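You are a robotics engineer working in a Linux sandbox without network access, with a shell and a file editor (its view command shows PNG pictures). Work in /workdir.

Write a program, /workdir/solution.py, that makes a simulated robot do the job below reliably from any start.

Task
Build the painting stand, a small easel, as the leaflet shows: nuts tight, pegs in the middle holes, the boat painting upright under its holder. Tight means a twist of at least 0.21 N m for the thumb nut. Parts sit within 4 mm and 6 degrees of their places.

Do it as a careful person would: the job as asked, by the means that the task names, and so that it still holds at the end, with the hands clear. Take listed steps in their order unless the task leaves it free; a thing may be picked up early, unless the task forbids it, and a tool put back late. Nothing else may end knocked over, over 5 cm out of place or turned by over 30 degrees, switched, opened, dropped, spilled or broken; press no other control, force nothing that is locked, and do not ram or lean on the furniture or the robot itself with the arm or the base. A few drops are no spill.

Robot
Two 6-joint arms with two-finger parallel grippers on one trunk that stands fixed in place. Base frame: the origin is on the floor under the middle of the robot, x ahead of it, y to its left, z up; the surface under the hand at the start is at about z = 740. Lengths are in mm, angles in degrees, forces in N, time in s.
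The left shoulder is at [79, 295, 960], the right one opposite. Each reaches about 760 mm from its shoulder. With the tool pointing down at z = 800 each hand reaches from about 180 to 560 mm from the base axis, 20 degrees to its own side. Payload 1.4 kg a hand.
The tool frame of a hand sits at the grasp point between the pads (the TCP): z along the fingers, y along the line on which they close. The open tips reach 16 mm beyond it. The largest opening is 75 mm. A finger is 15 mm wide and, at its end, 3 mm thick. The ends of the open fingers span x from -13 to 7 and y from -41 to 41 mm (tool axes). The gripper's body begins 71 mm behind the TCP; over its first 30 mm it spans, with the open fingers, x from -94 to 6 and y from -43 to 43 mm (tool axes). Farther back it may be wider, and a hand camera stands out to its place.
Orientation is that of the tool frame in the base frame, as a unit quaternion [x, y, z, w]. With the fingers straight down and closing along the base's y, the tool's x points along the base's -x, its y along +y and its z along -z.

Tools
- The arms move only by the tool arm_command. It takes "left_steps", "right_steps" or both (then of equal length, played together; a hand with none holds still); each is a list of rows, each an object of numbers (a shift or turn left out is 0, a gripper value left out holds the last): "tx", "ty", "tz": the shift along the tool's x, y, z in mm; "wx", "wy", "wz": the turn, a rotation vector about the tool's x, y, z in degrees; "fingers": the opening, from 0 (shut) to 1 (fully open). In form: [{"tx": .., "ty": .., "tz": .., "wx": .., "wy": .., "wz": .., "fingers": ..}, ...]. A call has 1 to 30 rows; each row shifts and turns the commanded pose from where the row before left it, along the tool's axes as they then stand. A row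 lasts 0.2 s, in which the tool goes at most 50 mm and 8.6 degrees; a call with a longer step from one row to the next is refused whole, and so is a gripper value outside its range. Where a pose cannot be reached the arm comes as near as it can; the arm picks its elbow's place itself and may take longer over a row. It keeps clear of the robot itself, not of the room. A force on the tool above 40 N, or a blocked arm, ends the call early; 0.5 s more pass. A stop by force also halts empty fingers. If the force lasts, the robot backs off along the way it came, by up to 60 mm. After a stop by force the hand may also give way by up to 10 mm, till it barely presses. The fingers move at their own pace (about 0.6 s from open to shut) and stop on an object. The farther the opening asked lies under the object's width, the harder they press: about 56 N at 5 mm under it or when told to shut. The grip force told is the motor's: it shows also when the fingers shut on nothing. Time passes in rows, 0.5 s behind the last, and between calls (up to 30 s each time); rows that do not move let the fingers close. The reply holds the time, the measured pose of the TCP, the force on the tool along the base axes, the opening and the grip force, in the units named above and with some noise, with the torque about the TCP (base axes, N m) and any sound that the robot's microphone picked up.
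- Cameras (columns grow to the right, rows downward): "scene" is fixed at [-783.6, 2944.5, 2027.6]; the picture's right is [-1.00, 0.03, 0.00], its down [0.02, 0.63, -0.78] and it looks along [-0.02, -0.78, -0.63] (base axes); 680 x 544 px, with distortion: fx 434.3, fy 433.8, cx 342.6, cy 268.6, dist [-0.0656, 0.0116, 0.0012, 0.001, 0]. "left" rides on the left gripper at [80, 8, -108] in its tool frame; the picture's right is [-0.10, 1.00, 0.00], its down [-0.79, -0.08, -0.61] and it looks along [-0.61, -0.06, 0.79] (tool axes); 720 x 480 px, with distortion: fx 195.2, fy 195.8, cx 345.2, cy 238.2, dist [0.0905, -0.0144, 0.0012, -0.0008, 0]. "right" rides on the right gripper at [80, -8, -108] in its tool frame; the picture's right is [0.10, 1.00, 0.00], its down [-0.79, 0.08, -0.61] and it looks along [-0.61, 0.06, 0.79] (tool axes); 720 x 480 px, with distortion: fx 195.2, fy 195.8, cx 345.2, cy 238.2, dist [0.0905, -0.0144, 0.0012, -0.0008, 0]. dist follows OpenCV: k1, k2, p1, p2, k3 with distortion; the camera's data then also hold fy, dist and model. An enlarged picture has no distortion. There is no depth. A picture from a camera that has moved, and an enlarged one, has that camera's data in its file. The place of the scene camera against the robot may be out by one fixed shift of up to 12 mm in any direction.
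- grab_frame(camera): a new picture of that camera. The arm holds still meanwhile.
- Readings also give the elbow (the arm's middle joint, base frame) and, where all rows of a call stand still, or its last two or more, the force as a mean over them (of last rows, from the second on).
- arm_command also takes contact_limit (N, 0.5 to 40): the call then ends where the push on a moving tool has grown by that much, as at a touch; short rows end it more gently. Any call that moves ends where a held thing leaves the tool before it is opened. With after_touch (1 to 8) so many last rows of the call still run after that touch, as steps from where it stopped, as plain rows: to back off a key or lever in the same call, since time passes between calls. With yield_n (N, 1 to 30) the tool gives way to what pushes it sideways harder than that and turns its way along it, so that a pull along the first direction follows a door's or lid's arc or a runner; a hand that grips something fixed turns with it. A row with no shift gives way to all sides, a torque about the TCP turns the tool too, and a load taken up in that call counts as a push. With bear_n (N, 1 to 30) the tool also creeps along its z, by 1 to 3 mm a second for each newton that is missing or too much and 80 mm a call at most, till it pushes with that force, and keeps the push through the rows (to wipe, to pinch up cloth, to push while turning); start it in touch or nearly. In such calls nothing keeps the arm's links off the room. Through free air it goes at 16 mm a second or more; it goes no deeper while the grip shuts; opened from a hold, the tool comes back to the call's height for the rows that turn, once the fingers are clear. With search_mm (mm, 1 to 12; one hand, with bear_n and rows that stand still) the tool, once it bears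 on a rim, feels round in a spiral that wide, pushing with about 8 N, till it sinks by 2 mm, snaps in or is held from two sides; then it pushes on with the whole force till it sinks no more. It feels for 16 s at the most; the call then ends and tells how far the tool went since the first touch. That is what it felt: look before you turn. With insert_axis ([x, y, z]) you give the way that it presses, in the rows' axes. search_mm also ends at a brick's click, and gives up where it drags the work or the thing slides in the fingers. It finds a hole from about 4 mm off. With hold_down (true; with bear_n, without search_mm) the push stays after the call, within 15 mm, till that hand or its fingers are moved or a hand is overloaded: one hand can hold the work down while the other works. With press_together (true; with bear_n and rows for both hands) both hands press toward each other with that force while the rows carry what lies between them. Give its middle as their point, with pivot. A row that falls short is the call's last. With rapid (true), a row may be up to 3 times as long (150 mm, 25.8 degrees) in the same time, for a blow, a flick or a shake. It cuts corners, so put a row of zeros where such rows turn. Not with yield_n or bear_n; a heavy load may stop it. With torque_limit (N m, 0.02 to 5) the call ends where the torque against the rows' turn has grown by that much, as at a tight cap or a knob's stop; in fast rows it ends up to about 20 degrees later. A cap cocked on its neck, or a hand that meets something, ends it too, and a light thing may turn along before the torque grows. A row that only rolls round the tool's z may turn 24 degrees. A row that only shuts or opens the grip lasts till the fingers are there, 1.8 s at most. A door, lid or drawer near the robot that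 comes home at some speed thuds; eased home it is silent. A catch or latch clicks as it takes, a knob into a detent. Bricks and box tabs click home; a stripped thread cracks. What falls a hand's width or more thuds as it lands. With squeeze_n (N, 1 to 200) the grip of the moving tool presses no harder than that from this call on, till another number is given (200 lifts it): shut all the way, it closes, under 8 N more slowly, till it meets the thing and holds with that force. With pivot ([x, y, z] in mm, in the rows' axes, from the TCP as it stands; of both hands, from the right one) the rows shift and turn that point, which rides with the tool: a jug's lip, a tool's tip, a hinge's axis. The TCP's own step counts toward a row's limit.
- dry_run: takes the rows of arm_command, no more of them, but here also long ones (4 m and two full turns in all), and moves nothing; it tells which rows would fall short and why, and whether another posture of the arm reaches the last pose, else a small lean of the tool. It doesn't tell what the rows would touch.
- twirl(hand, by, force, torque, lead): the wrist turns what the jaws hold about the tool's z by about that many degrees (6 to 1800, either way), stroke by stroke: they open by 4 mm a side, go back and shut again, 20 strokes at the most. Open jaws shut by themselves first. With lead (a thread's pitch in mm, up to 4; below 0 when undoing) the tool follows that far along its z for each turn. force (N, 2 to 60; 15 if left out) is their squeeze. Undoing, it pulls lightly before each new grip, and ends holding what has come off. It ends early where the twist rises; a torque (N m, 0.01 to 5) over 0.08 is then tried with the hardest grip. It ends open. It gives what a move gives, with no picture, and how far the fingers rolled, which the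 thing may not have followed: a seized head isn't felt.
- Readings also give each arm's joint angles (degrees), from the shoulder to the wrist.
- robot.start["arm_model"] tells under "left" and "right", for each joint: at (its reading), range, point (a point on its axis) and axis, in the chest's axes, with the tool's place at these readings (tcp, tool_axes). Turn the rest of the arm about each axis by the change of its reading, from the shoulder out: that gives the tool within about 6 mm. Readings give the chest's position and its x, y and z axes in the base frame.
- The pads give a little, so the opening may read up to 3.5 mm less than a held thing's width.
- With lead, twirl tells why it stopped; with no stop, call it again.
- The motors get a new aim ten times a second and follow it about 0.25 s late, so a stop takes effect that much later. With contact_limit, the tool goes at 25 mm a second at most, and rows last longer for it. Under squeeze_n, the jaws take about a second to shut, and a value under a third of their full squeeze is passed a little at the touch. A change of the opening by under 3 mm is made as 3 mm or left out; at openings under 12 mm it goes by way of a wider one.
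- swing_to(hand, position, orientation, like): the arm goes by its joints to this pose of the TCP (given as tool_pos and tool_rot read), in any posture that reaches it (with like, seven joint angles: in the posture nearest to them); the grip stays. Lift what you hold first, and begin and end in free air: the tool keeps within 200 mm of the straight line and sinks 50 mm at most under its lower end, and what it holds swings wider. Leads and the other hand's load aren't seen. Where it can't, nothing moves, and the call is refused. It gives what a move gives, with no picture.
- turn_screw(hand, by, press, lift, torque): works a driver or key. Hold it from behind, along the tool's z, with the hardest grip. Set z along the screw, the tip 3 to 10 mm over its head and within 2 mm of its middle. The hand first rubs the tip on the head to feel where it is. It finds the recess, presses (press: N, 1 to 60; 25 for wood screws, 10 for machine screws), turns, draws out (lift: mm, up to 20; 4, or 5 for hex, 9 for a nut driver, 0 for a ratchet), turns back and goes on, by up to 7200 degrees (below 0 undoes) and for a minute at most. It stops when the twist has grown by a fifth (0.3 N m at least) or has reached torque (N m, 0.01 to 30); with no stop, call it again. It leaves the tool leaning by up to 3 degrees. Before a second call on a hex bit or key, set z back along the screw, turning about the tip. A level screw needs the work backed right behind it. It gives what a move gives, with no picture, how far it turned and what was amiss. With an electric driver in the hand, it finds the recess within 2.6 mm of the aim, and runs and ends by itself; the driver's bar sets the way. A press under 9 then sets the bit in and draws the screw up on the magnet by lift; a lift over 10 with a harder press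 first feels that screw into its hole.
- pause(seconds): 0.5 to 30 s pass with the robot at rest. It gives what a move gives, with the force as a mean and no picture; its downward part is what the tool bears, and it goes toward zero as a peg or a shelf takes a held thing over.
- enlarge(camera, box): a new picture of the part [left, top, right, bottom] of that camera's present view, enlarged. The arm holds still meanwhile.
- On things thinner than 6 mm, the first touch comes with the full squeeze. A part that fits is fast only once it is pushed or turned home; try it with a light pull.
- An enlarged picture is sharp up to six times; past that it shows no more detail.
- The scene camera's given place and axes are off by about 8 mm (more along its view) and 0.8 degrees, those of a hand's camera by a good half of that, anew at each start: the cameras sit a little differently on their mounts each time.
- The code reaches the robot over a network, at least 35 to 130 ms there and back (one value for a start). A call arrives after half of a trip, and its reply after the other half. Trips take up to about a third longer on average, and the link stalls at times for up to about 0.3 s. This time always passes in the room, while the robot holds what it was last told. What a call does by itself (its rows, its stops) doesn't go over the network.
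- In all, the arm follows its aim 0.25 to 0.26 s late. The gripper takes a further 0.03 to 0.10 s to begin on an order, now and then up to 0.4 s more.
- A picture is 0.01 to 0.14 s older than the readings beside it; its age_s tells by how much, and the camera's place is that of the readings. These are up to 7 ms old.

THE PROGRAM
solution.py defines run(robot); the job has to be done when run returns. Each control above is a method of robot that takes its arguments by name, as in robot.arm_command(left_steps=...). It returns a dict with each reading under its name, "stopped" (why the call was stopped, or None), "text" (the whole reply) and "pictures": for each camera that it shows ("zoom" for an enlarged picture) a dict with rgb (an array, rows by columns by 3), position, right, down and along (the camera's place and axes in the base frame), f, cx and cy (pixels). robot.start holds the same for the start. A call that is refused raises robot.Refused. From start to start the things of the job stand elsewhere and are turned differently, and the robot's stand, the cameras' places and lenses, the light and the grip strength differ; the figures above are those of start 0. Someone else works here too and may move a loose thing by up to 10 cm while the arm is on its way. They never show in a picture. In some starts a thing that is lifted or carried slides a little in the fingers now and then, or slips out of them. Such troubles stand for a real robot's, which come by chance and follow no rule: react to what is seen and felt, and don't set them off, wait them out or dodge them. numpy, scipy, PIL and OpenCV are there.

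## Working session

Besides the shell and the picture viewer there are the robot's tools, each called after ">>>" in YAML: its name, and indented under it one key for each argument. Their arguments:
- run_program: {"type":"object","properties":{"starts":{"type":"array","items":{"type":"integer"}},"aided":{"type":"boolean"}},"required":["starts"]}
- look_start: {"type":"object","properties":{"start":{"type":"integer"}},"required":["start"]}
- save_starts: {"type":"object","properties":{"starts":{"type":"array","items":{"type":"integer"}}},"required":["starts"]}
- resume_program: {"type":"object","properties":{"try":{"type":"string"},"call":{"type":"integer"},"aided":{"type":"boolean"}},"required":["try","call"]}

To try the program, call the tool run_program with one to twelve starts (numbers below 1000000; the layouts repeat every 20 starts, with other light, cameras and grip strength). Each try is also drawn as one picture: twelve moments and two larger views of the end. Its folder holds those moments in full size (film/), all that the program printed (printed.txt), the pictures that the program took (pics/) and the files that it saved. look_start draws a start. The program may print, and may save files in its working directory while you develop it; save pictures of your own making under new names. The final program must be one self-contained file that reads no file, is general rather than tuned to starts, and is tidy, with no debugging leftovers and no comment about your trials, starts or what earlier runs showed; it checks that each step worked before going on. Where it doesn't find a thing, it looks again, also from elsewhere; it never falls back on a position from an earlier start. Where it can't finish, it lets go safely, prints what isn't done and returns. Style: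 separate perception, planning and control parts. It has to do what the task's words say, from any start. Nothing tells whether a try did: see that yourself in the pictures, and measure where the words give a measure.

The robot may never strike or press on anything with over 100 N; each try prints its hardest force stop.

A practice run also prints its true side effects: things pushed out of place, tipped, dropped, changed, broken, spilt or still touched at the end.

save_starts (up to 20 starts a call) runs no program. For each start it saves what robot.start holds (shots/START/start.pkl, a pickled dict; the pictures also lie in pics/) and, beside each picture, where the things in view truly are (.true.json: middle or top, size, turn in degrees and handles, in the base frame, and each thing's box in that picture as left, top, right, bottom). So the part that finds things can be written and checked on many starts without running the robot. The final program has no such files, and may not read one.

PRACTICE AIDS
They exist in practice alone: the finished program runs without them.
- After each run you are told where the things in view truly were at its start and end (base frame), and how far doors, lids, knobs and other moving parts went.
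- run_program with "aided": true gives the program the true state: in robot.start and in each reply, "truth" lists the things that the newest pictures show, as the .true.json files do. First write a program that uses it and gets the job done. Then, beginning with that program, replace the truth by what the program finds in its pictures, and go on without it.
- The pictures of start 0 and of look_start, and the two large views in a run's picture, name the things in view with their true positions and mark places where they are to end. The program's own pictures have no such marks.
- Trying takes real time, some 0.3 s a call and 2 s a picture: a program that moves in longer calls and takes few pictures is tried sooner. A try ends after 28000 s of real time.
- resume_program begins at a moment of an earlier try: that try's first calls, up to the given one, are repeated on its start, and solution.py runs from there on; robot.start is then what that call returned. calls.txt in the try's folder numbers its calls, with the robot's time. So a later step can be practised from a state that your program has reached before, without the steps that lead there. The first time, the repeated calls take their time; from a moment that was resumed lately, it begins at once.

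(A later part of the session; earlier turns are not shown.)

View /workdir/v/a.png

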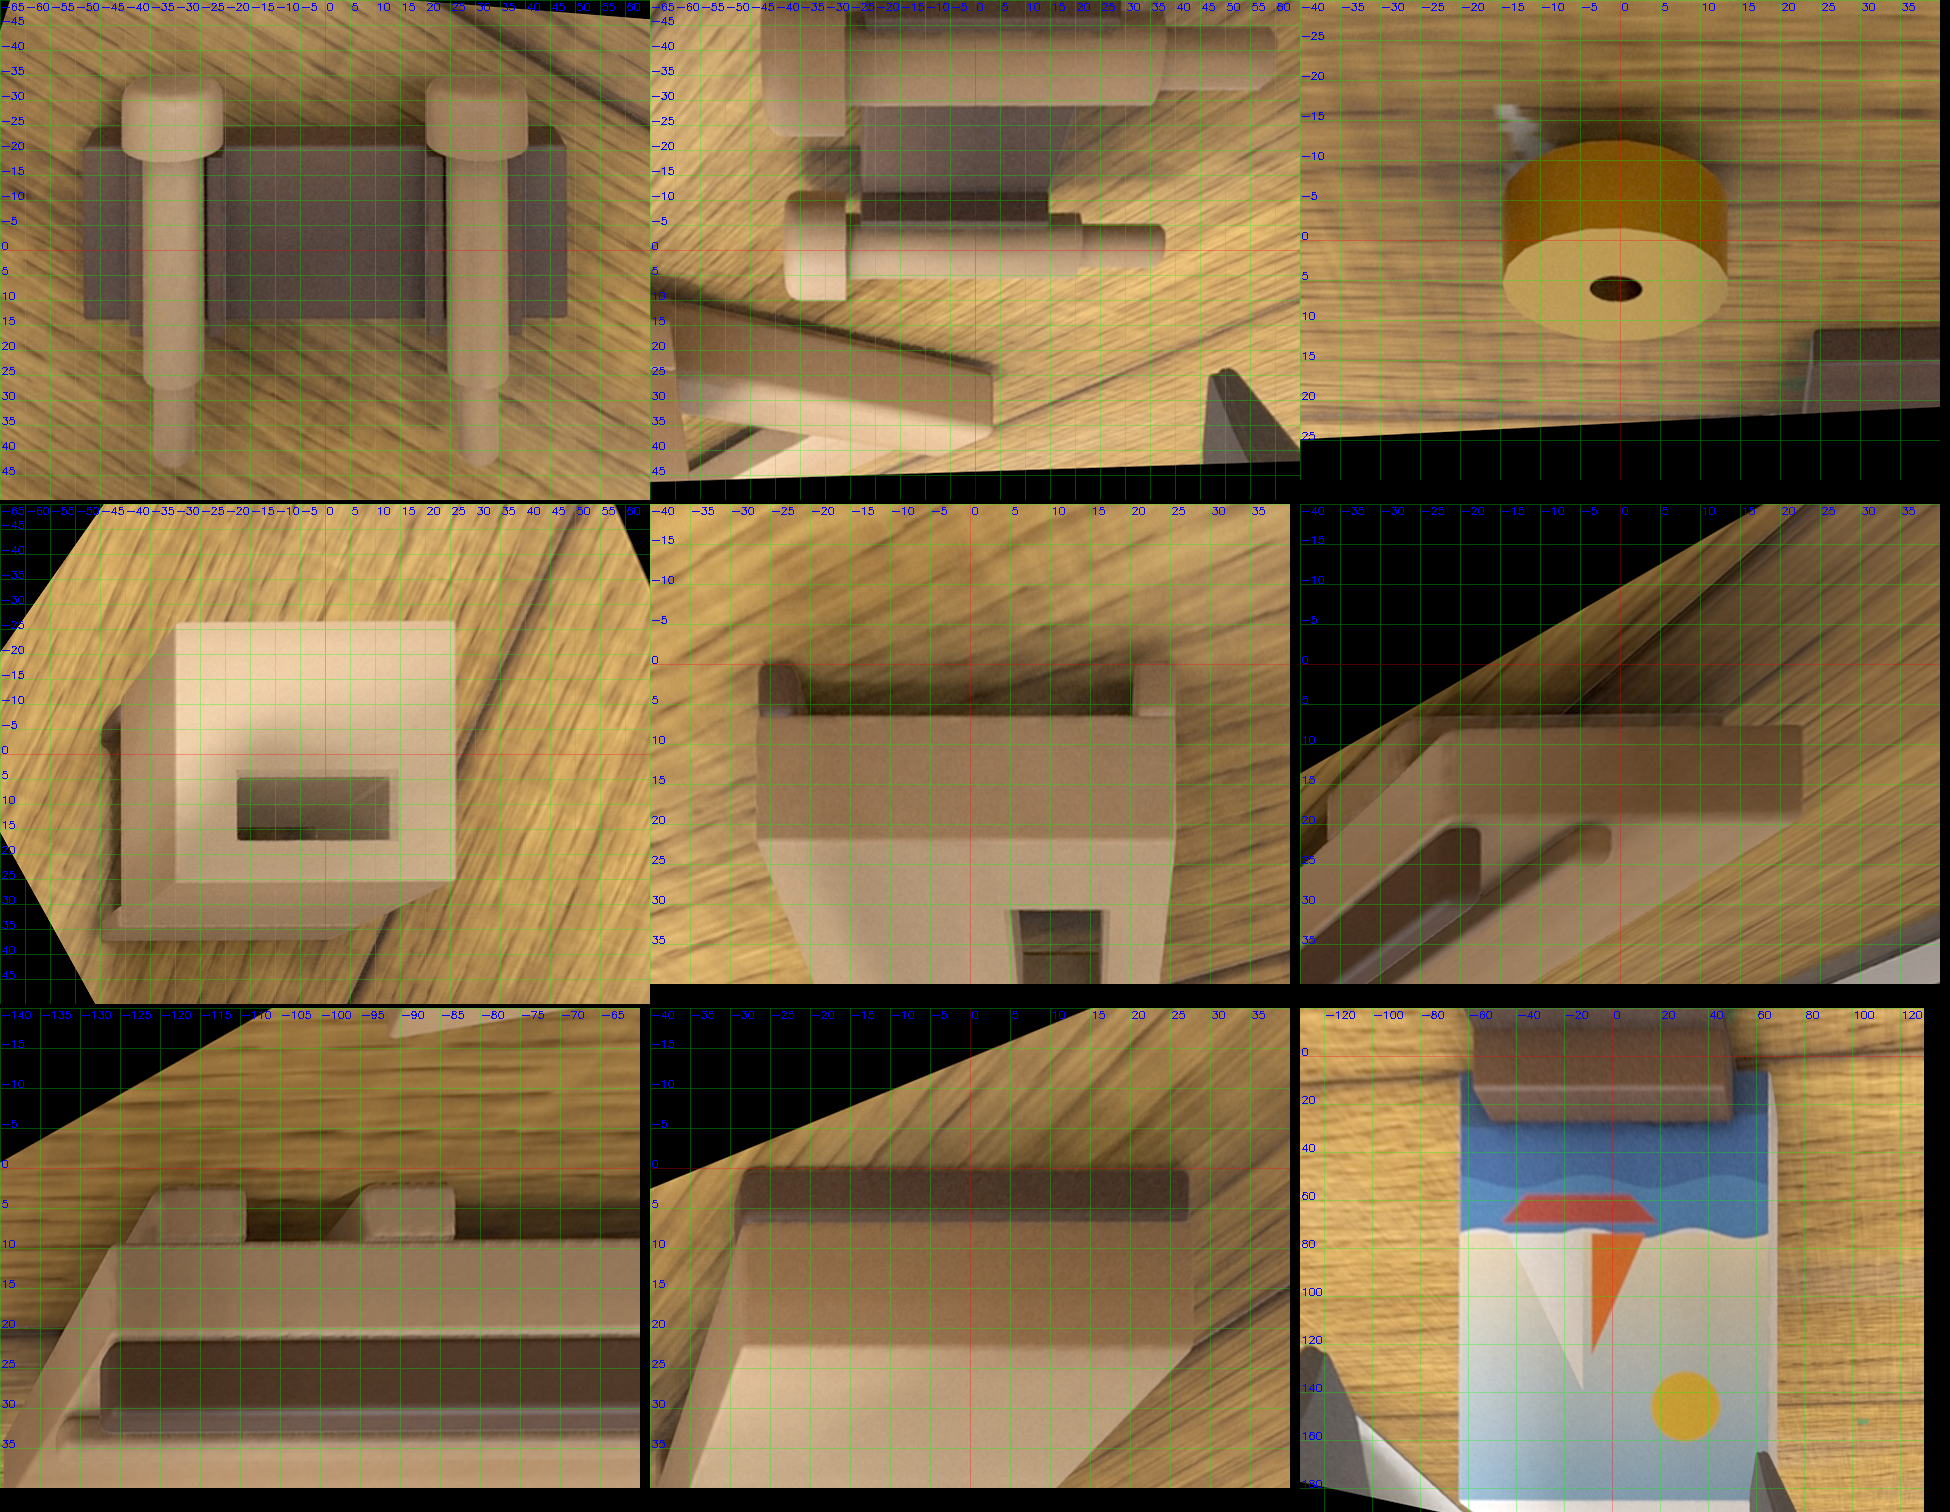

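```bash
cd /workdir && ls -la . src dev runs && cat build.sh && wc -l src/* dev/*
```

```text
.:
total 104
drwxr-xr-x  9 agent agent  4096 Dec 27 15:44 .
drwxr-xr-x 22 root  root   4096 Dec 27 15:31 ..
-rwxr-xr-x  1 agent agent   204 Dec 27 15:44 build.sh
drwxr-xr-x  2 agent agent  4096 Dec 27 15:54 dev
-rw-r--r--  1 agent agent 26732 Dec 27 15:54 lib.py
-rw-r--r--  1 agent agent   521 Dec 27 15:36 mont.py
drwxr-xr-x  2 agent agent  4096 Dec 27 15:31 pics
drwxr-xr-x  8 agent agent  4096 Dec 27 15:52 runs
drwxr-xr-x 22 agent agent  4096 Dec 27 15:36 shots
-rw-r--r--  1 agent agent 26732 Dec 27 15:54 solution.py
drwxr-xr-x  2 agent agent  4096 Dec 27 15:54 src
drwxr-xr-x  3 agent agent  4096 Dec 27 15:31 start0
-rw-r--r--  1 agent agent   547 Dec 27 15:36 tl.py
drwxr-xr-x  2 agent agent  4096 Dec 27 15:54 v

dev:
total 60
drwxr-xr-x 2 agent agent 4096 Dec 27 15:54 .
drwxr-xr-x 9 agent agent 4096 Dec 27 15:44 ..
-rw-r--r-- 1 agent agent 1087 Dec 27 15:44 bp.py
-rw-r--r-- 1 agent agent 2084 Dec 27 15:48 cal1.py
-rw-r--r-- 1 agent agent 2007 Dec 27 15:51 cal2.py
-rw-r--r-- 1 agent agent 1155 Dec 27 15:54 cal3.py
-rw-r--r-- 1 agent agent 2029 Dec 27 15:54 cal4.py
-rw-r--r-- 1 agent agent    0 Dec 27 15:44 harness.py
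-rw-r--r-- 1 agent agent 1938 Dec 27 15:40 k.py
-rw-r--r-- 1 agent agent  958 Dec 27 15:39 kin0.py
-rw-r--r-- 1 agent agent 4287 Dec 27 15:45 meas_base.py
-rw-r--r-- 1 agent agent 1357 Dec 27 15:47 meas_base2.py
-rw-r--r-- 1 agent agent 2516 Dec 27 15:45 t1.py
-rw-r--r-- 1 agent agent 3522 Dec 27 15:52 t2.py
-rw-r--r-- 1 agent agent 2471 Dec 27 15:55 util.py

runs:
total 32
drwxr-xr-x 8 agent agent 4096 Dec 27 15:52 .
drwxr-xr-x 9 agent agent 4096 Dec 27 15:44 ..
drwxr-xr-x 4 agent agent 4096 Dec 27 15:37 002_start1
drwxr-xr-x 4 agent agent 4096 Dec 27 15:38 003_start1
drwxr-xr-x 4 agent agent 4096 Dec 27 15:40 004_start3
drwxr-xr-x 4 agent agent 4096 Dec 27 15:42 005_start1
drwxr-xr-x 4 agent agent 4096 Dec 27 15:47 006_start3
drwxr-xr-x 4 agent agent 4096 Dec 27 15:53 007_start3

src:
total 48
drwxr-xr-x 2 agent agent 4096 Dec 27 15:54 .
drwxr-xr-x 9 agent agent 4096 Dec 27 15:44 ..
-rw-r--r-- 1 agent agent 4957 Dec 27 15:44 10_geometry.py
-rw-r--r-- 1 agent agent   14 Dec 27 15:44 20_kit.py
-rw-r--r-- 1 agent agent 2544 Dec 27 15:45 30_arm.py
-rw-r--r-- 1 agent agent 7308 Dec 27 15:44 40_view.py
-rw-r--r-- 1 agent agent 4949 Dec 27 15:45 42_fit.py
-rw-r--r-- 1 agent agent 6960 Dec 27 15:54 44_estimate.py
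#!/bin/bash
cd /workdir
cat src/*.py > lib.py
if [ -n "$1" ]; then cat lib.py dev/harness.py $1 > solution.py; else cp lib.py solution.py; fi
python3 -c "import ast;ast.parse(open('solution.py').read())"
  151 src/10_geometry.py
    1 src/20_kit.py
   50 src/30_arm.py
  132 src/40_view.py
   98 src/42_fit.py
  143 src/44_estimate.py
   17 dev/bp.py
   35 dev/cal1.py
   33 dev/cal2.py
   17 dev/cal3.py
   32 dev/cal4.py
    0 dev/harness.py
   41 dev/k.py
   23 dev/kin0.py
   59 dev/meas_base.py
   20 dev/meas_base2.py
   45 dev/t1.py
   64 dev/t2.py
   40 dev/util.py
 1001 total
```

```bash
cd /workdir && cat src/10_geometry.py src/20_kit.py src/30_arm.py
```

```text
import itertools
import math

import cv2
import numpy as np
from scipy import ndimage
from scipy.optimize import least_squares
from scipy.spatial import ConvexHull
from scipy.spatial.transform import Rotation

# =============================================================================
# Geometry: poses are 4 x 4 matrices, lengths are in mm and angles in degrees
# =============================================================================

X, Y, Z = np.eye(3)


def unit(v):
    return np.asarray(v, float) / np.linalg.norm(v)


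def shift(x=0.0, y=0.0, z=0.0):
    T = np.eye(4)
    T[:3, 3] = x, y, z
    return T


def turn(axis, degrees):
    T = np.eye(4)
    T[:3, :3] = cv2.Rodrigues(unit(axis) * math.radians(degrees))[0]
    return T


def frame(x, z, origin=(0, 0, 0)):
    """The pose with this z axis and an x axis as near to x as can be."""
    T = shift(*origin)
    T[:3, 2] = unit(z)
    T[:3, 1] = unit(np.cross(z, x))
    T[:3, 0] = np.cross(T[:3, 1], T[:3, 2])
    return T


def inv(T):
    U = np.eye(4)
    U[:3, :3] = T[:3, :3].T
    U[:3, 3] = -T[:3, :3].T @ T[:3, 3]
    return U


def apply(T, points):
    return np.asarray(points, float) @ T[:3, :3].T + T[:3, 3]


def from_step(step):
    """The pose of six numbers: a shift and a rotation vector."""
    T = shift(*step[:3])
    T[:3, :3] = cv2.Rodrigues(np.radians(np.asarray(step[3:], float)))[0]
    return T


def to_step(T):
    return np.r_[T[:3, 3], Rotation.from_matrix(T[:3, :3]).as_rotvec(degrees=True)]


def gap(A, B):
    """How far two poses are apart: (mm, degrees)."""
    step = to_step(inv(A) @ B)
    return np.linalg.norm(step[:3]), np.linalg.norm(step[3:])


def blend(A, B, share):
    return A @ from_step(to_step(inv(A) @ B) * share)


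def heading(v):
    return math.degrees(math.atan2(v[1], v[0]))


def wrap(angle, period=360):
    return (angle + period / 2) % period - period / 2


class Solid:
    """A convex body of one colour, given by its corners."""

    def __init__(self, corners, tone="wood"):
        self.corners = np.asarray(corners, float)
        self.tone = tone
        planes = []
        for plane in ConvexHull(self.corners).equations:
            if not any(np.abs(plane - other).max() < 1e-4 for other in planes):
                planes.append(plane)
        self.planes = np.array(planes)
        on = np.abs(self.corners @ self.planes[:, :3].T + self.planes[:, 3]) < 1e-3
        self.edges = []
        for i, j in itertools.combinations(range(len(planes)), 2):
            ends = self.corners[on[:, i] & on[:, j]]
            if len(ends) == 2:
                self.edges.append([ends[0], ends[1], planes[i][:3], planes[j][:3]])


def box(xs, ys, zs, tone="wood", at=np.eye(4)):
    return Solid(apply(at, list(itertools.product(xs, ys, zs))), tone)


def ring(radius, sides=16):
    angles = np.arange(sides) * 2 * np.pi / sides
    return np.c_[np.cos(angles), np.sin(angles), np.zeros(sides)] * radius


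def rod(radius, zs, tone="wood", sides=16):
    return Solid(np.vstack([ring(radius, sides) + z * Z for z in zs]), tone)


def oblong(width, depth):
    return np.array([[-1, -1, 0], [1, -1, 0], [1, 1, 0], [-1, 1, 0]]) * [width / 2, depth / 2, 0]


class Shape:
    """A part: solids, and openings given as (outline, pose of the face with z outward)."""

    def __init__(self, solids, openings=()):
        self.solids = solids
        edges = [edge for solid in solids for edge in solid.edges]
        self.first_opening = len(edges)
        for outline, face in openings:
            loop = apply(face, outline)
            edges += [[a, b, face[:3, 2], face[:3, 2]] for a, b in zip(loop, np.roll(loop, -1, 0))]
        self.edges = np.array(edges)
        self.planes = np.vstack([solid.planes for solid in solids])
        self.first_planes = np.cumsum([0] + [len(solid.planes) for solid in solids[:-1]])
        self.corners = np.vstack([solid.corners for solid in solids])
        self.middle = (self.corners.min(0) + self.corners.max(0)) / 2

    def distance(self, points):
        """About how far these points lie outside (negative: inside)."""
        beyond = points @ self.planes[:, :3].T + self.planes[:, 3]
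        return np.maximum.reduceat(beyond, self.first_planes, axis=1).min(1)

    def cast(self, eye, rays):
        """Where rays from the eye first meet the shape: (share of the ray, solid, normal)."""
        slope = rays @ self.planes[:, :3].T
        slope[np.abs(slope) < 1e-9] = 1e-9
        cross = -(self.planes[:, :3] @ eye + self.planes[:, 3]) / slope
        entries = np.where(slope < 0, cross, -np.inf)
        enter = np.maximum.reduceat(entries, self.first_planes, axis=1)
        leave = np.minimum.reduceat(np.where(slope > 0, cross, np.inf), self.first_planes, axis=1)
        enter[(enter > leave) | (enter < 0)] = np.inf
        share = enter.min(1)
        face = (entries == share[:, None]).argmax(1)
        return share, enter.argmin(1), self.planes[face, :3]
TABLE = 740.0


# =============================================================================
# The robot's build
# =============================================================================

SIDE = {"left": 1, "right": -1}
LIMITS = np.array([[-148, -88, 2, -88, 2, -118], [173, 118, 175, 88, 178, 118]], float)
UPPER_ARM, FOREARM, WRIST, HAND = 264.0, (245.0, 60.0), 74.0, (44.0, 166.3)
DOWN = turn(Y, 180)


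def tool_pose(position, yaw=0.0, pitch=0.0, roll=0.0):
    """A hand that points down, raised by pitch toward the heading yaw, and rolled."""
    return shift(*position) @ turn(Z, yaw) @ turn(Y, -pitch) @ DOWN @ turn(Z, roll)


def links(hand, q):
    """The frames of shoulder, elbow, wrist, hand and TCP at these six joint angles."""
    s = SIDE[hand]
    shoulder = shift(60, 300 * s, 960) @ turn(Z, -s * q[0]) @ shift(20) @ turn(Y, q[1])
    elbow = shoulder @ shift(z=UPPER_ARM) @ turn(Y, q[2] - 90)
    wrist = elbow @ shift(FOREARM[0], 0, FOREARM[1]) @ turn(Y, q[3] - 90)
    palm = wrist @ shift(z=-WRIST) @ turn(X, s * (q[4] - 90))
    return shoulder, elbow, wrist, palm, palm @ turn(Z, s * q[5]) @ shift(-HAND[0], 0, -HAND[1]) @ DOWN


def joints(hand, tool):
    """The joint angles, elbow up, that give this pose of the TCP; None if it is too far."""
    s = SIDE[hand]
    x, z = tool[:3, 0], tool[:3, 2]
    palm = tool[:3, 3] - HAND[0] * x - HAND[1] * z - (60, 300 * s, 960)
    yaw = math.atan2(palm[1], palm[0])
    out, across = np.array([[math.cos(yaw), math.sin(yaw), 0], [-math.sin(yaw), math.cos(yaw), 0]])
    pitch, sway = math.atan2(z @ out, -z[2]), math.asin(min(1, max(-1, z @ across)))
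    far, high = palm @ out - 20 - WRIST * math.sin(pitch), palm[2] + WRIST * math.cos(pitch)
    a, b, c = UPPER_ARM, math.hypot(*FOREARM), math.hypot(far, high)
    if not 30 < c < a + b:
        return None
    lift = math.atan2(far, high) - math.acos((a * a + c * c - b * b) / (2 * a * c))
    bend = math.pi - math.acos((a * a + b * b - c * c) / (2 * a * b)) + math.atan2(FOREARM[1], FOREARM[0])
    unrolled = -out * math.cos(pitch) - Z * math.sin(pitch)
    sideways = across * math.cos(sway) - (out * math.sin(pitch) - Z * math.cos(pitch)) * math.sin(sway)
    roll = math.atan2(x @ sideways, x @ unrolled)
    return np.degrees([-s * yaw, lift, bend, math.pi - pitch - lift - bend, math.pi / 2 + s * sway, -s * roll])


def leeway(q):
    """Degrees between a posture and the nearest joint limit or the stretched elbow."""
    return -90.0 if q is None else min((q - LIMITS[0]).min(), (LIMITS[1] - q).min(), q[2] - 26)
```

```bash
cd /workdir && cat src/40_view.py src/42_fit.py src/44_estimate.py
```

```text
# =============================================================================
# Perception: pictures, and fitting the parts' edges to them
# =============================================================================

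# How each material shows: log brightness, yellowness and warmth, against pale wood.
TONES = {"wood": (0, 0, 0), "dark": (-1.1, -0.15, -0.1), "brass": (0, 0.7, 0.7),
         "steel": (-0.4, 0, -0.45), "canvas": (0.1, 0, -0.7), "robot": (-1.3, 0, -0.55),
         "table": (-0.3, 0.28, 0.45), "room": (0, 0, -0.5)}
CONTRAST = np.array([0.22, 0.07, 0.16])


class View:
    """One picture with its lens; pose is the camera's (x right, y down, z along)."""

    def __init__(self, picture, pose):
        self.rgb, self.pose = picture["rgb"], pose
        self.f = np.array([picture["f"], picture.get("fy", picture["f"])], float)
        self.centre = np.array([picture["cx"], picture["cy"]], float)
        self.dist = np.array(picture.get("dist", np.zeros(5)), float)
        self.size = np.array(self.rgb.shape[1::-1])
        soft = cv2.GaussianBlur(self.rgb.astype(np.float32), (0, 0), 0.8)
        r, g, b = np.log(soft + 8).transpose(2, 0, 1)
        self.tones = np.dstack([(r + 2 * g + b) / 4, 2 * g - r - b, r - b])

    def project(self, points):
        """Pixels of points given in the base frame; far outside for what the lens cannot see."""
        local = apply(inv(self.pose), points)
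        depth = np.maximum(local[..., 2], 1e-3)
        x, y = local[..., 0] / depth, local[..., 1] / depth
        k1, k2, p1, p2, k3 = self.dist
        r2 = np.minimum(x * x + y * y, 4.0)
        gain = 1 + r2 * (k1 + r2 * (k2 + r2 * k3))
        u = x * gain + 2 * p1 * x * y + p2 * (r2 + 2 * x * x)
        v = y * gain + p1 * (r2 + 2 * y * y) + 2 * p2 * x * y
        return np.clip(np.stack([u, v], -1) * self.f + self.centre, -1e4, 1e4)

    def rays(self, pixels):
        lens = np.array([[self.f[0], 0, self.centre[0]], [0, self.f[1], self.centre[1]], [0, 0, 1]])
        flat = cv2.undistortPoints(np.reshape(pixels, (-1, 1, 2)).astype(float), lens, self.dist)[:, 0]
        return np.c_[flat, np.ones(len(flat))] @ self.pose[:3, :3].T

    def shows(self, pixels, border=3):
        return ((pixels > border) & (pixels < self.size - 1 - border)).all(-1)

    def sample(self, pixels):
        pixels = pixels.astype(np.float32)
        return cv2.remap(self.tones, pixels[..., 0], pixels[..., 1], cv2.INTER_LINEAR,
                         borderMode=cv2.BORDER_REPLICATE)


def trace(bodies, eye, rays):
    """What rays meet first among (shape, pose) bodies: (share of the ray, tone, material)."""
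    with np.errstate(divide="ignore", invalid="ignore"):
        ground = eye + rays * ((TABLE - eye[2]) / rays[:, 2])[:, None]
    on_table = (rays[:, 2] < 0) & (ground[:, 0] > 100) & (ground[:, 0] < 900)
    material = np.where(on_table, "table", "room").astype(object)
    nearest, shade = np.full(len(rays), np.inf), np.zeros(len(rays))
    for shape, pose in bodies:
        share, solid, normal = shape.cast(apply(inv(pose), eye), rays @ pose[:3, :3])
        hit = share < nearest
        nearest[hit] = share[hit]
        material[hit] = [shape.solids[i].tone for i in solid[hit]]
        shade[hit] = 0.5 * (normal[hit] @ pose[2, :3] - 1)
    tone = np.array([TONES[name] for name in material], float).reshape(-1, 3)
    return nearest, tone + np.outer(shade, [1, 0, -0.15]), material


class Outline:
    """Points on the edges of a part that a view should show, with the step of tone due there."""

    def __init__(self, view, shape, pose, others=(), spacing=7.0):
        self.view = view
        eye = view.pose[:3, 3]
        a, b, n0, n1 = shape.edges.transpose(1, 0, 2)
        to_eye = apply(inv(pose), eye) - (a + b) / 2
        sees0, sees1 = (n0 * to_eye).sum(1) > 0, (n1 * to_eye).sum(1) > 0
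        opening = np.arange(len(a)) >= shape.first_opening
        rounded = ((n0 * n1).sum(1) > 0.85) & ~opening
        shown = np.where(rounded, sees0 != sees1, sees0 | sees1)
        length = np.linalg.norm(view.project(apply(pose, a)) - view.project(apply(pose, b)), axis=1)
        counts = np.where(shown & (length > 1), np.clip(np.round(length / spacing), 1, 90), 0).astype(int)
        edge = np.repeat(np.arange(len(a)), counts)
        share = (np.arange(len(edge)) - np.repeat(np.cumsum(counts) - counts, counts) + 0.5) / counts[edge]
        local = a[edge] + (b - a)[edge] * share[:, None]
        points = apply(pose, local)
        pixels = view.project(points)
        along = view.project(apply(pose, local + (b - a)[edge] * 1e-3)) - pixels
        along /= np.linalg.norm(along, axis=1, keepdims=True) + 1e-12
        normal = np.c_[-along[:, 1], along[:, 0]]
        keep = np.flatnonzero(view.shows(pixels))
        step = np.zeros((0, 3))
        if len(keep):
            rays = np.vstack([points[keep] - eye, view.rays(pixels[keep] + 2 * normal[keep]),
                              view.rays(pixels[keep] - 2 * normal[keep])])
            reach, tone, material = trace([(shape, pose), *others], eye, rays)
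            reach, tone, material = reach.reshape(3, -1), tone.reshape(3, -1, 3), material.reshape(3, -1)
            step = tone[1] - tone[2]
            step[opening[edge[keep]]] = (0.9, 0, 0)
            free = (1 - reach[0]) * np.linalg.norm(rays[:len(keep)], axis=1) < 0.8
            free &= np.abs(step).sum(1) > 1e-3
            if shape.solids[0].tone != "robot":
                free &= (material != "robot").all(0)
            keep, step = keep[free], step[free] / CONTRAST
        self.local, self.pixels, self.normal, self.along = local[keep], pixels[keep], normal[keep], along[keep]
        self.step, self.edge = step, edge[keep]

    def evidence(self, reach):
        """How much like the due edge the picture is at whole pixels to either side of each point."""
        offsets = np.arange(-reach - 3, reach + 4)
        line = self.pixels[:, None] + offsets[:, None] * self.normal[:, None]
        profile = sum(self.view.sample(line + k * self.along[:, None]) for k in (-2.5, -0.8, 0.8, 2.5))
        profile /= 4 * CONTRAST
        near, wide = profile[:, 4:-2] - profile[:, 2:-4], profile[:, 6:] - profile[:, :-6]
        due = np.linalg.norm(self.step, axis=1)[:, None]
        size = np.linalg.norm(near, axis=2)
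        agrees = (near * self.step[:, None]).sum(2) / (size * due + 1e-9)
        trust = np.clip(due / 2.5, 0, 0.9)
        lasting = np.clip((near * wide).sum(2) / (size * size + 1e-9), 0.2, 1.3)
        return size, size * lasting * (1 - trust + trust * np.clip(agrees + 0.2, 0, 1))

    def peaks(self, reach):
        """Likely edges beside each point: (offsets in pixels, weights from 0 to 1)."""
        size, worth = self.evidence(reach + 1)
        before, here, after = size[:, :-2], size[:, 1:-1], size[:, 2:]
        weight = np.where((here > before) & (here >= after), worth[:, 1:-1] ** 2, 0)
        offset = np.arange(-reach, reach + 1) + (after - before) / (2 * (2 * here - before - after) + 1e-9)
        best = np.argsort(-weight, axis=1)[:, :4]
        weight = np.take_along_axis(weight, best, 1)
        weight = weight / (weight + 1) * (weight / (weight[:, :1] + 1e-9)) ** 0.5
        return np.clip(np.take_along_axis(offset, best, 1), -reach - 1, reach + 1), weight


class Fit:
    """A part's pose as a picture tells it. information is about steps of the pose in its own
    frame; found is the share of the due edge points that the picture shows."""

    def __init__(self, pose, information, found, count):
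        self.pose, self.information, self.found, self.count = pose, information, found, count


def cross_matrix(v):
    return np.array([[0, -v[2], v[1]], [v[2], 0, -v[0]], [-v[1], v[0], 0]])


def carry(T):
    """The matrix that tells a small step of a frame as a step of its parent frame."""
    R = T[:3, :3]
    return np.block([[R, math.radians(1) * cross_matrix(T[:3, 3]) @ R], [np.zeros((3, 3)), R]])


def doubt(mm, degrees, about=np.eye(4)):
    """The covariance of a pose that is unsure by so much along and about the axes of a frame."""
    sigma = np.r_[np.broadcast_to(mm, 3), np.broadcast_to(degrees, 3)]
    return carry(about) @ np.diag(sigma ** 2.0) @ carry(about).T


def polish(view, shape, pose, expected, covariance, others, reaches):
    """Draw the part's edges onto the nearest fitting ones of the picture."""
    stiffness = np.linalg.inv(covariance)
    fit = Fit(pose, np.zeros((6, 6)), 0.0, 0)
    for reach in reaches:
        outline = Outline(view, shape, pose, others)
        if len(outline.pixels) < 8:
            break
        offsets, weights = outline.peaks(reach)
        slopes = np.stack([((view.project(apply(pose @ from_step(nudge), outline.local)) - outline.pixels)
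                            * outline.normal).sum(1) for nudge in np.eye(6) * 0.02], 1) / 0.02
        strayed = to_step(inv(expected) @ pose)
        share = 1 / (1 + np.bincount(outline.edge)[outline.edge] / 8)
        step = np.zeros(6)
        for width in np.geomspace(reach / 2, max(0.8, reach / 8), 8):
            misses = offsets - (slopes @ step)[:, None]
            belief = weights * np.exp(-0.5 * (misses / width) ** 2)
            support = belief.max(1)
            belief /= belief.sum(1, keepdims=True) + 0.15
            belief *= share[:, None] / width ** 2
            information = slopes.T * belief.sum(1) @ slopes
            step = np.linalg.solve(information + stiffness,
                                   slopes.T @ (belief * offsets).sum(1) - stiffness @ strayed)
        pose = pose @ from_step(step)
        due = np.clip(np.linalg.norm(outline.step, axis=1) / 2.5, 0.2, 1) * share ** 0.5
        fit = Fit(pose, information, float(support @ due / due.sum()), len(support))
    return fit


def slides(view, shape, pose, others, reach, count):
    """The poses, slid across the picture by up to reach pixels, whose outlines lie best on edges."""
    outline = Outline(view, shape, pose, others, spacing=9.0)
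    if len(outline.pixels) < 8:
        return []
    coarse = max(1.5, reach / 14)
    tones = cv2.resize(view.tones / CONTRAST.astype(np.float32), None, fx=1 / coarse, fy=1 / coarse,
                       interpolation=cv2.INTER_AREA)
    n = int(reach / coarse) + 1
    slopes = [np.pad(cv2.Sobel(tones, -1, dx, 1 - dx) / 4, ((n + 1,) * 2, (n + 1,) * 2, (0, 0))) for dx in (1, 0)]
    score = np.zeros((2 * n + 1, 2 * n + 1))
    for (u, v), normal, step in zip(((outline.pixels + 0.5) / coarse).astype(int) + 1, outline.normal, outline.step):
        patch = np.s_[v:v + 2 * n + 1, u:u + 2 * n + 1]
        due = np.linalg.norm(step)
        seen = (slopes[0][patch] * normal[0] + slopes[1][patch] * normal[1]) @ (step / due)
        score += np.tanh(np.maximum(seen, -0.3 * seen) / 1.5) * min(due / 2.5, 1)
    rows, cols = np.nonzero(score == ndimage.maximum_filter(score, 3))
    centre = apply(pose, outline.local.mean(0))
    pixel = view.project(centre)
    depth = (centre - view.pose[:3, 3]) @ view.pose[:3, 2]
    poses = []
    for k in np.argsort(-score[rows, cols])[:count]:
        here, there = view.rays([pixel, pixel + (np.array([cols[k], rows[k]]) - n) * coarse])
        poses.append(shift(*(there - here) * depth) @ pose)
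    return poses


def fit_part(view, shape, expected, covariance, others=()):
    """The best fit of a part near its expected pose; covariance tells how near."""
    spread = np.sqrt(np.linalg.eigvalsh((carry(shift(*-shape.middle)) @ covariance
                                         @ carry(shift(*-shape.middle)).T)[:3, :3])[-1])
    distance = np.linalg.norm(apply(expected, shape.middle) - view.pose[:3, 3])
    reach = float(np.clip(2.5 * spread * view.f[0] / distance, 4, 110))
    starts = [expected] + (slides(view, shape, expected, others, reach, 3) if reach > 6 else [])
    first = int(np.clip(reach / 2, 5, 16))
    stiffness = np.linalg.inv(covariance)

    def merit(fit):
        strayed = to_step(inv(expected) @ fit.pose)
        return fit.found - 0.003 * strayed @ stiffness @ strayed

    best = max((polish(view, shape, start, expected, covariance, others, (first, 5)) for start in starts), key=merit)
    return polish(view, shape, best.pose, expected, covariance, others, (4, 3))


# =============================================================================
# Perception: where the hands and the things truly are, from all sightings
# =============================================================================

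class Arm:
    """The true pose of a hand at given readings. Its errors are learnt from pictures:
    joint zeros, the stand's shift and tilt, the joints' give under weight, the camera's seat."""

    USUAL = np.r_[np.zeros(11), 0.05, 0.03, 0.35, 0.8, 0.0, np.zeros(6)]
    SPREAD = np.r_[1.0, 1.0, 1.5, 3.0, 3.0, 3.0, 12, 12, 12, 0.8, 0.8, 0.04, 0.06, 0.3, 0.5, 0.7, 3, 3, 5, 0.5, 0.5, 0.5]
    WEIGHTS = [(0.0137, (0, 0, 130)), (0.0098, (120, 0, 55)), (0.0044, (0, 0, -50)),
               (0.0039, (0, 0, -10)), (0.0078, (-25, 0, -95))]

    def __init__(self, hand, seat):
        self.hand, self.seat = hand, seat
        self.errors = self.USUAL.copy()

    def axes(self, frames):
        """A point on each joint's axis, and its direction."""
        s = SIDE[self.hand]
        shoulder, elbow, wrist, palm = frames[:4]
        points = [apply(shoulder, (0, 0, 0)) - 20 * np.cross(shoulder[:3, 1], Z)]
        points += [T[:3, 3] for T in (shoulder, elbow, wrist, palm, palm)]
        ways = [-s * Z, shoulder[:3, 1], elbow[:3, 1], wrist[:3, 1], s * palm[:3, 0], s * palm[:3, 2]]
        return np.array(points), np.array(ways)

    def torques(self, q):
        """Gravity's torque in N m on all joints but the first."""
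        frames = links(self.hand, q)
        points, ways = self.axes(frames)
        weights = np.array([weight for weight, _ in self.WEIGHTS])
        moments = np.array([weight * apply(T, centre) for T, (weight, centre) in zip(frames, self.WEIGHTS)])
        levers = np.cumsum(moments[::-1], 0)[::-1] - np.cumsum(weights[::-1])[::-1, None] * points[1:]
        return (np.cross(levers, -Z) * ways[1:]).sum(1)

    def chain(self, q, torques):
        root = shift(60, 300 * SIDE[self.hand], 960)
        stand = root @ from_step(np.r_[self.errors[6:11], 0]) @ inv(root)
        return root, stand, links(self.hand, q + self.errors[:6] + np.r_[0, self.errors[11:16] * torques])

    def tool(self, q):
        _, stand, frames = self.chain(q, self.torques(q))
        return stand @ frames[-1]

    def mount(self):
        """The camera's pose in the tool frame."""
        return self.seat @ from_step(self.errors[16:])

    def camera(self, q, torques):
        """The camera's pose, and its steps (base frame) for a unit of each error."""
        root, stand, frames = self.chain(q, torques)
        camera = stand @ frames[-1] @ self.mount()
        points, ways = self.axes(frames)
        screws = carry(stand) @ np.c_[np.radians(np.cross(points, ways)), ways].T
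        return camera, np.hstack([screws, carry(stand @ root)[:, :5], screws[:, 1:] * torques, carry(camera)])

    def solve(self, tool):
        """The joint readings at which the hand truly has this pose; None if it is too far."""
        aim = tool
        for _ in range(4):
            q = joints(self.hand, aim)
            if q is None:
                return None
            aim = aim @ inv(self.tool(q)) @ tool
        return joints(self.hand, aim)


class Place:
    """Where something rests, with what was known of that before it was seen."""

    def __init__(self, pose, covariance):
        self.pose = self.guess = pose
        self.covariance = self.guess_covariance = covariance


class Sighting:
    """A fit, kept as the pose of a place in the camera's frame. Without a place it is of the hand."""

    def __init__(self, arm, q, view, fit, place, offset=np.eye(4)):
        self.arm, self.q, self.torques, self.place = arm, q, arm.torques(q), place
        self.seen = inv(view.pose) @ fit.pose @ inv(offset)
        information = carry(inv(offset)).T @ fit.information @ carry(inv(offset))
        shake = doubt(0.4, 0.1, inv(self.seen) @ shift(z=130))
        self.weight = np.linalg.solve(np.eye(6) + information @ shake, information)


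class Estimator:
    """Least squares over both arms' errors and all places."""

    def __init__(self, arms):
        self.arms, self.sightings = list(arms), []
        self.covariance = np.diag(np.tile(Arm.SPREAD, 2) ** 2)

    def span(self, arm):
        n = len(Arm.SPREAD)
        return slice(n * self.arms.index(arm), n * self.arms.index(arm) + n)

    def camera_doubt(self, arm, q, pose):
        """The covariance, in steps of this pose, that the arm's errors give to a thing seen there."""
        slopes = carry(inv(pose)) @ arm.camera(q, arm.torques(q))[1]
        return slopes @ self.covariance[self.span(arm), self.span(arm)] @ slopes.T

    def miss(self, sighting):
        """By what step a sighting misses its place, and the change of that with the arm's errors."""
        arm = sighting.arm
        if sighting.place is None:
            seen = arm.mount() @ sighting.seen
            slopes = np.zeros((6, len(Arm.SPREAD)))
            slopes[:, 16:] = carry(inv(sighting.seen))
            return to_step(seen), slopes
        camera, slopes = arm.camera(sighting.q, sighting.torques)
        back = inv(sighting.place.pose)
        return to_step(back @ camera @ sighting.seen), carry(back) @ slopes

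    def update(self, rounds=2):
        places = list({id(s.place): s.place for s in self.sightings if s.place is not None}.values())
        n = 2 * len(Arm.SPREAD)
        spans = {id(place): slice(n + 6 * k, n + 6 * k + 6) for k, place in enumerate(places)}
        for _ in range(rounds):
            normal, pull = np.zeros((n + 6 * len(places),) * 2), np.zeros(n + 6 * len(places))
            for arm in self.arms:
                normal[self.span(arm), self.span(arm)] = np.diag(Arm.SPREAD ** -2)
                pull[self.span(arm)] = (Arm.USUAL - arm.errors) / Arm.SPREAD ** 2
            for place in places:
                span, stiffness = spans[id(place)], np.linalg.inv(place.guess_covariance)
                normal[span, span], pull[span] = stiffness, stiffness @ to_step(inv(place.pose) @ place.guess)
            for sighting in self.sightings:
                miss, slopes = self.miss(sighting)
                columns = np.r_[self.span(sighting.arm)]
                if sighting.place is not None:
                    slopes, columns = np.hstack([slopes, -np.eye(6)]), np.r_[columns, spans[id(sighting.place)]]
                weight = sighting.weight / (1 + miss @ sighting.weight @ miss / 25)
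                normal[np.ix_(columns, columns)] += slopes.T @ weight @ slopes
                pull[columns] -= slopes.T @ weight @ miss
            self.covariance = np.linalg.inv(normal)
            step = self.covariance @ pull
            for arm in self.arms:
                arm.errors = arm.errors + step[self.span(arm)]
            for place in places:
                span = spans[id(place)]
                place.pose, place.covariance = place.pose @ from_step(step[span]), self.covariance[span, span]
```

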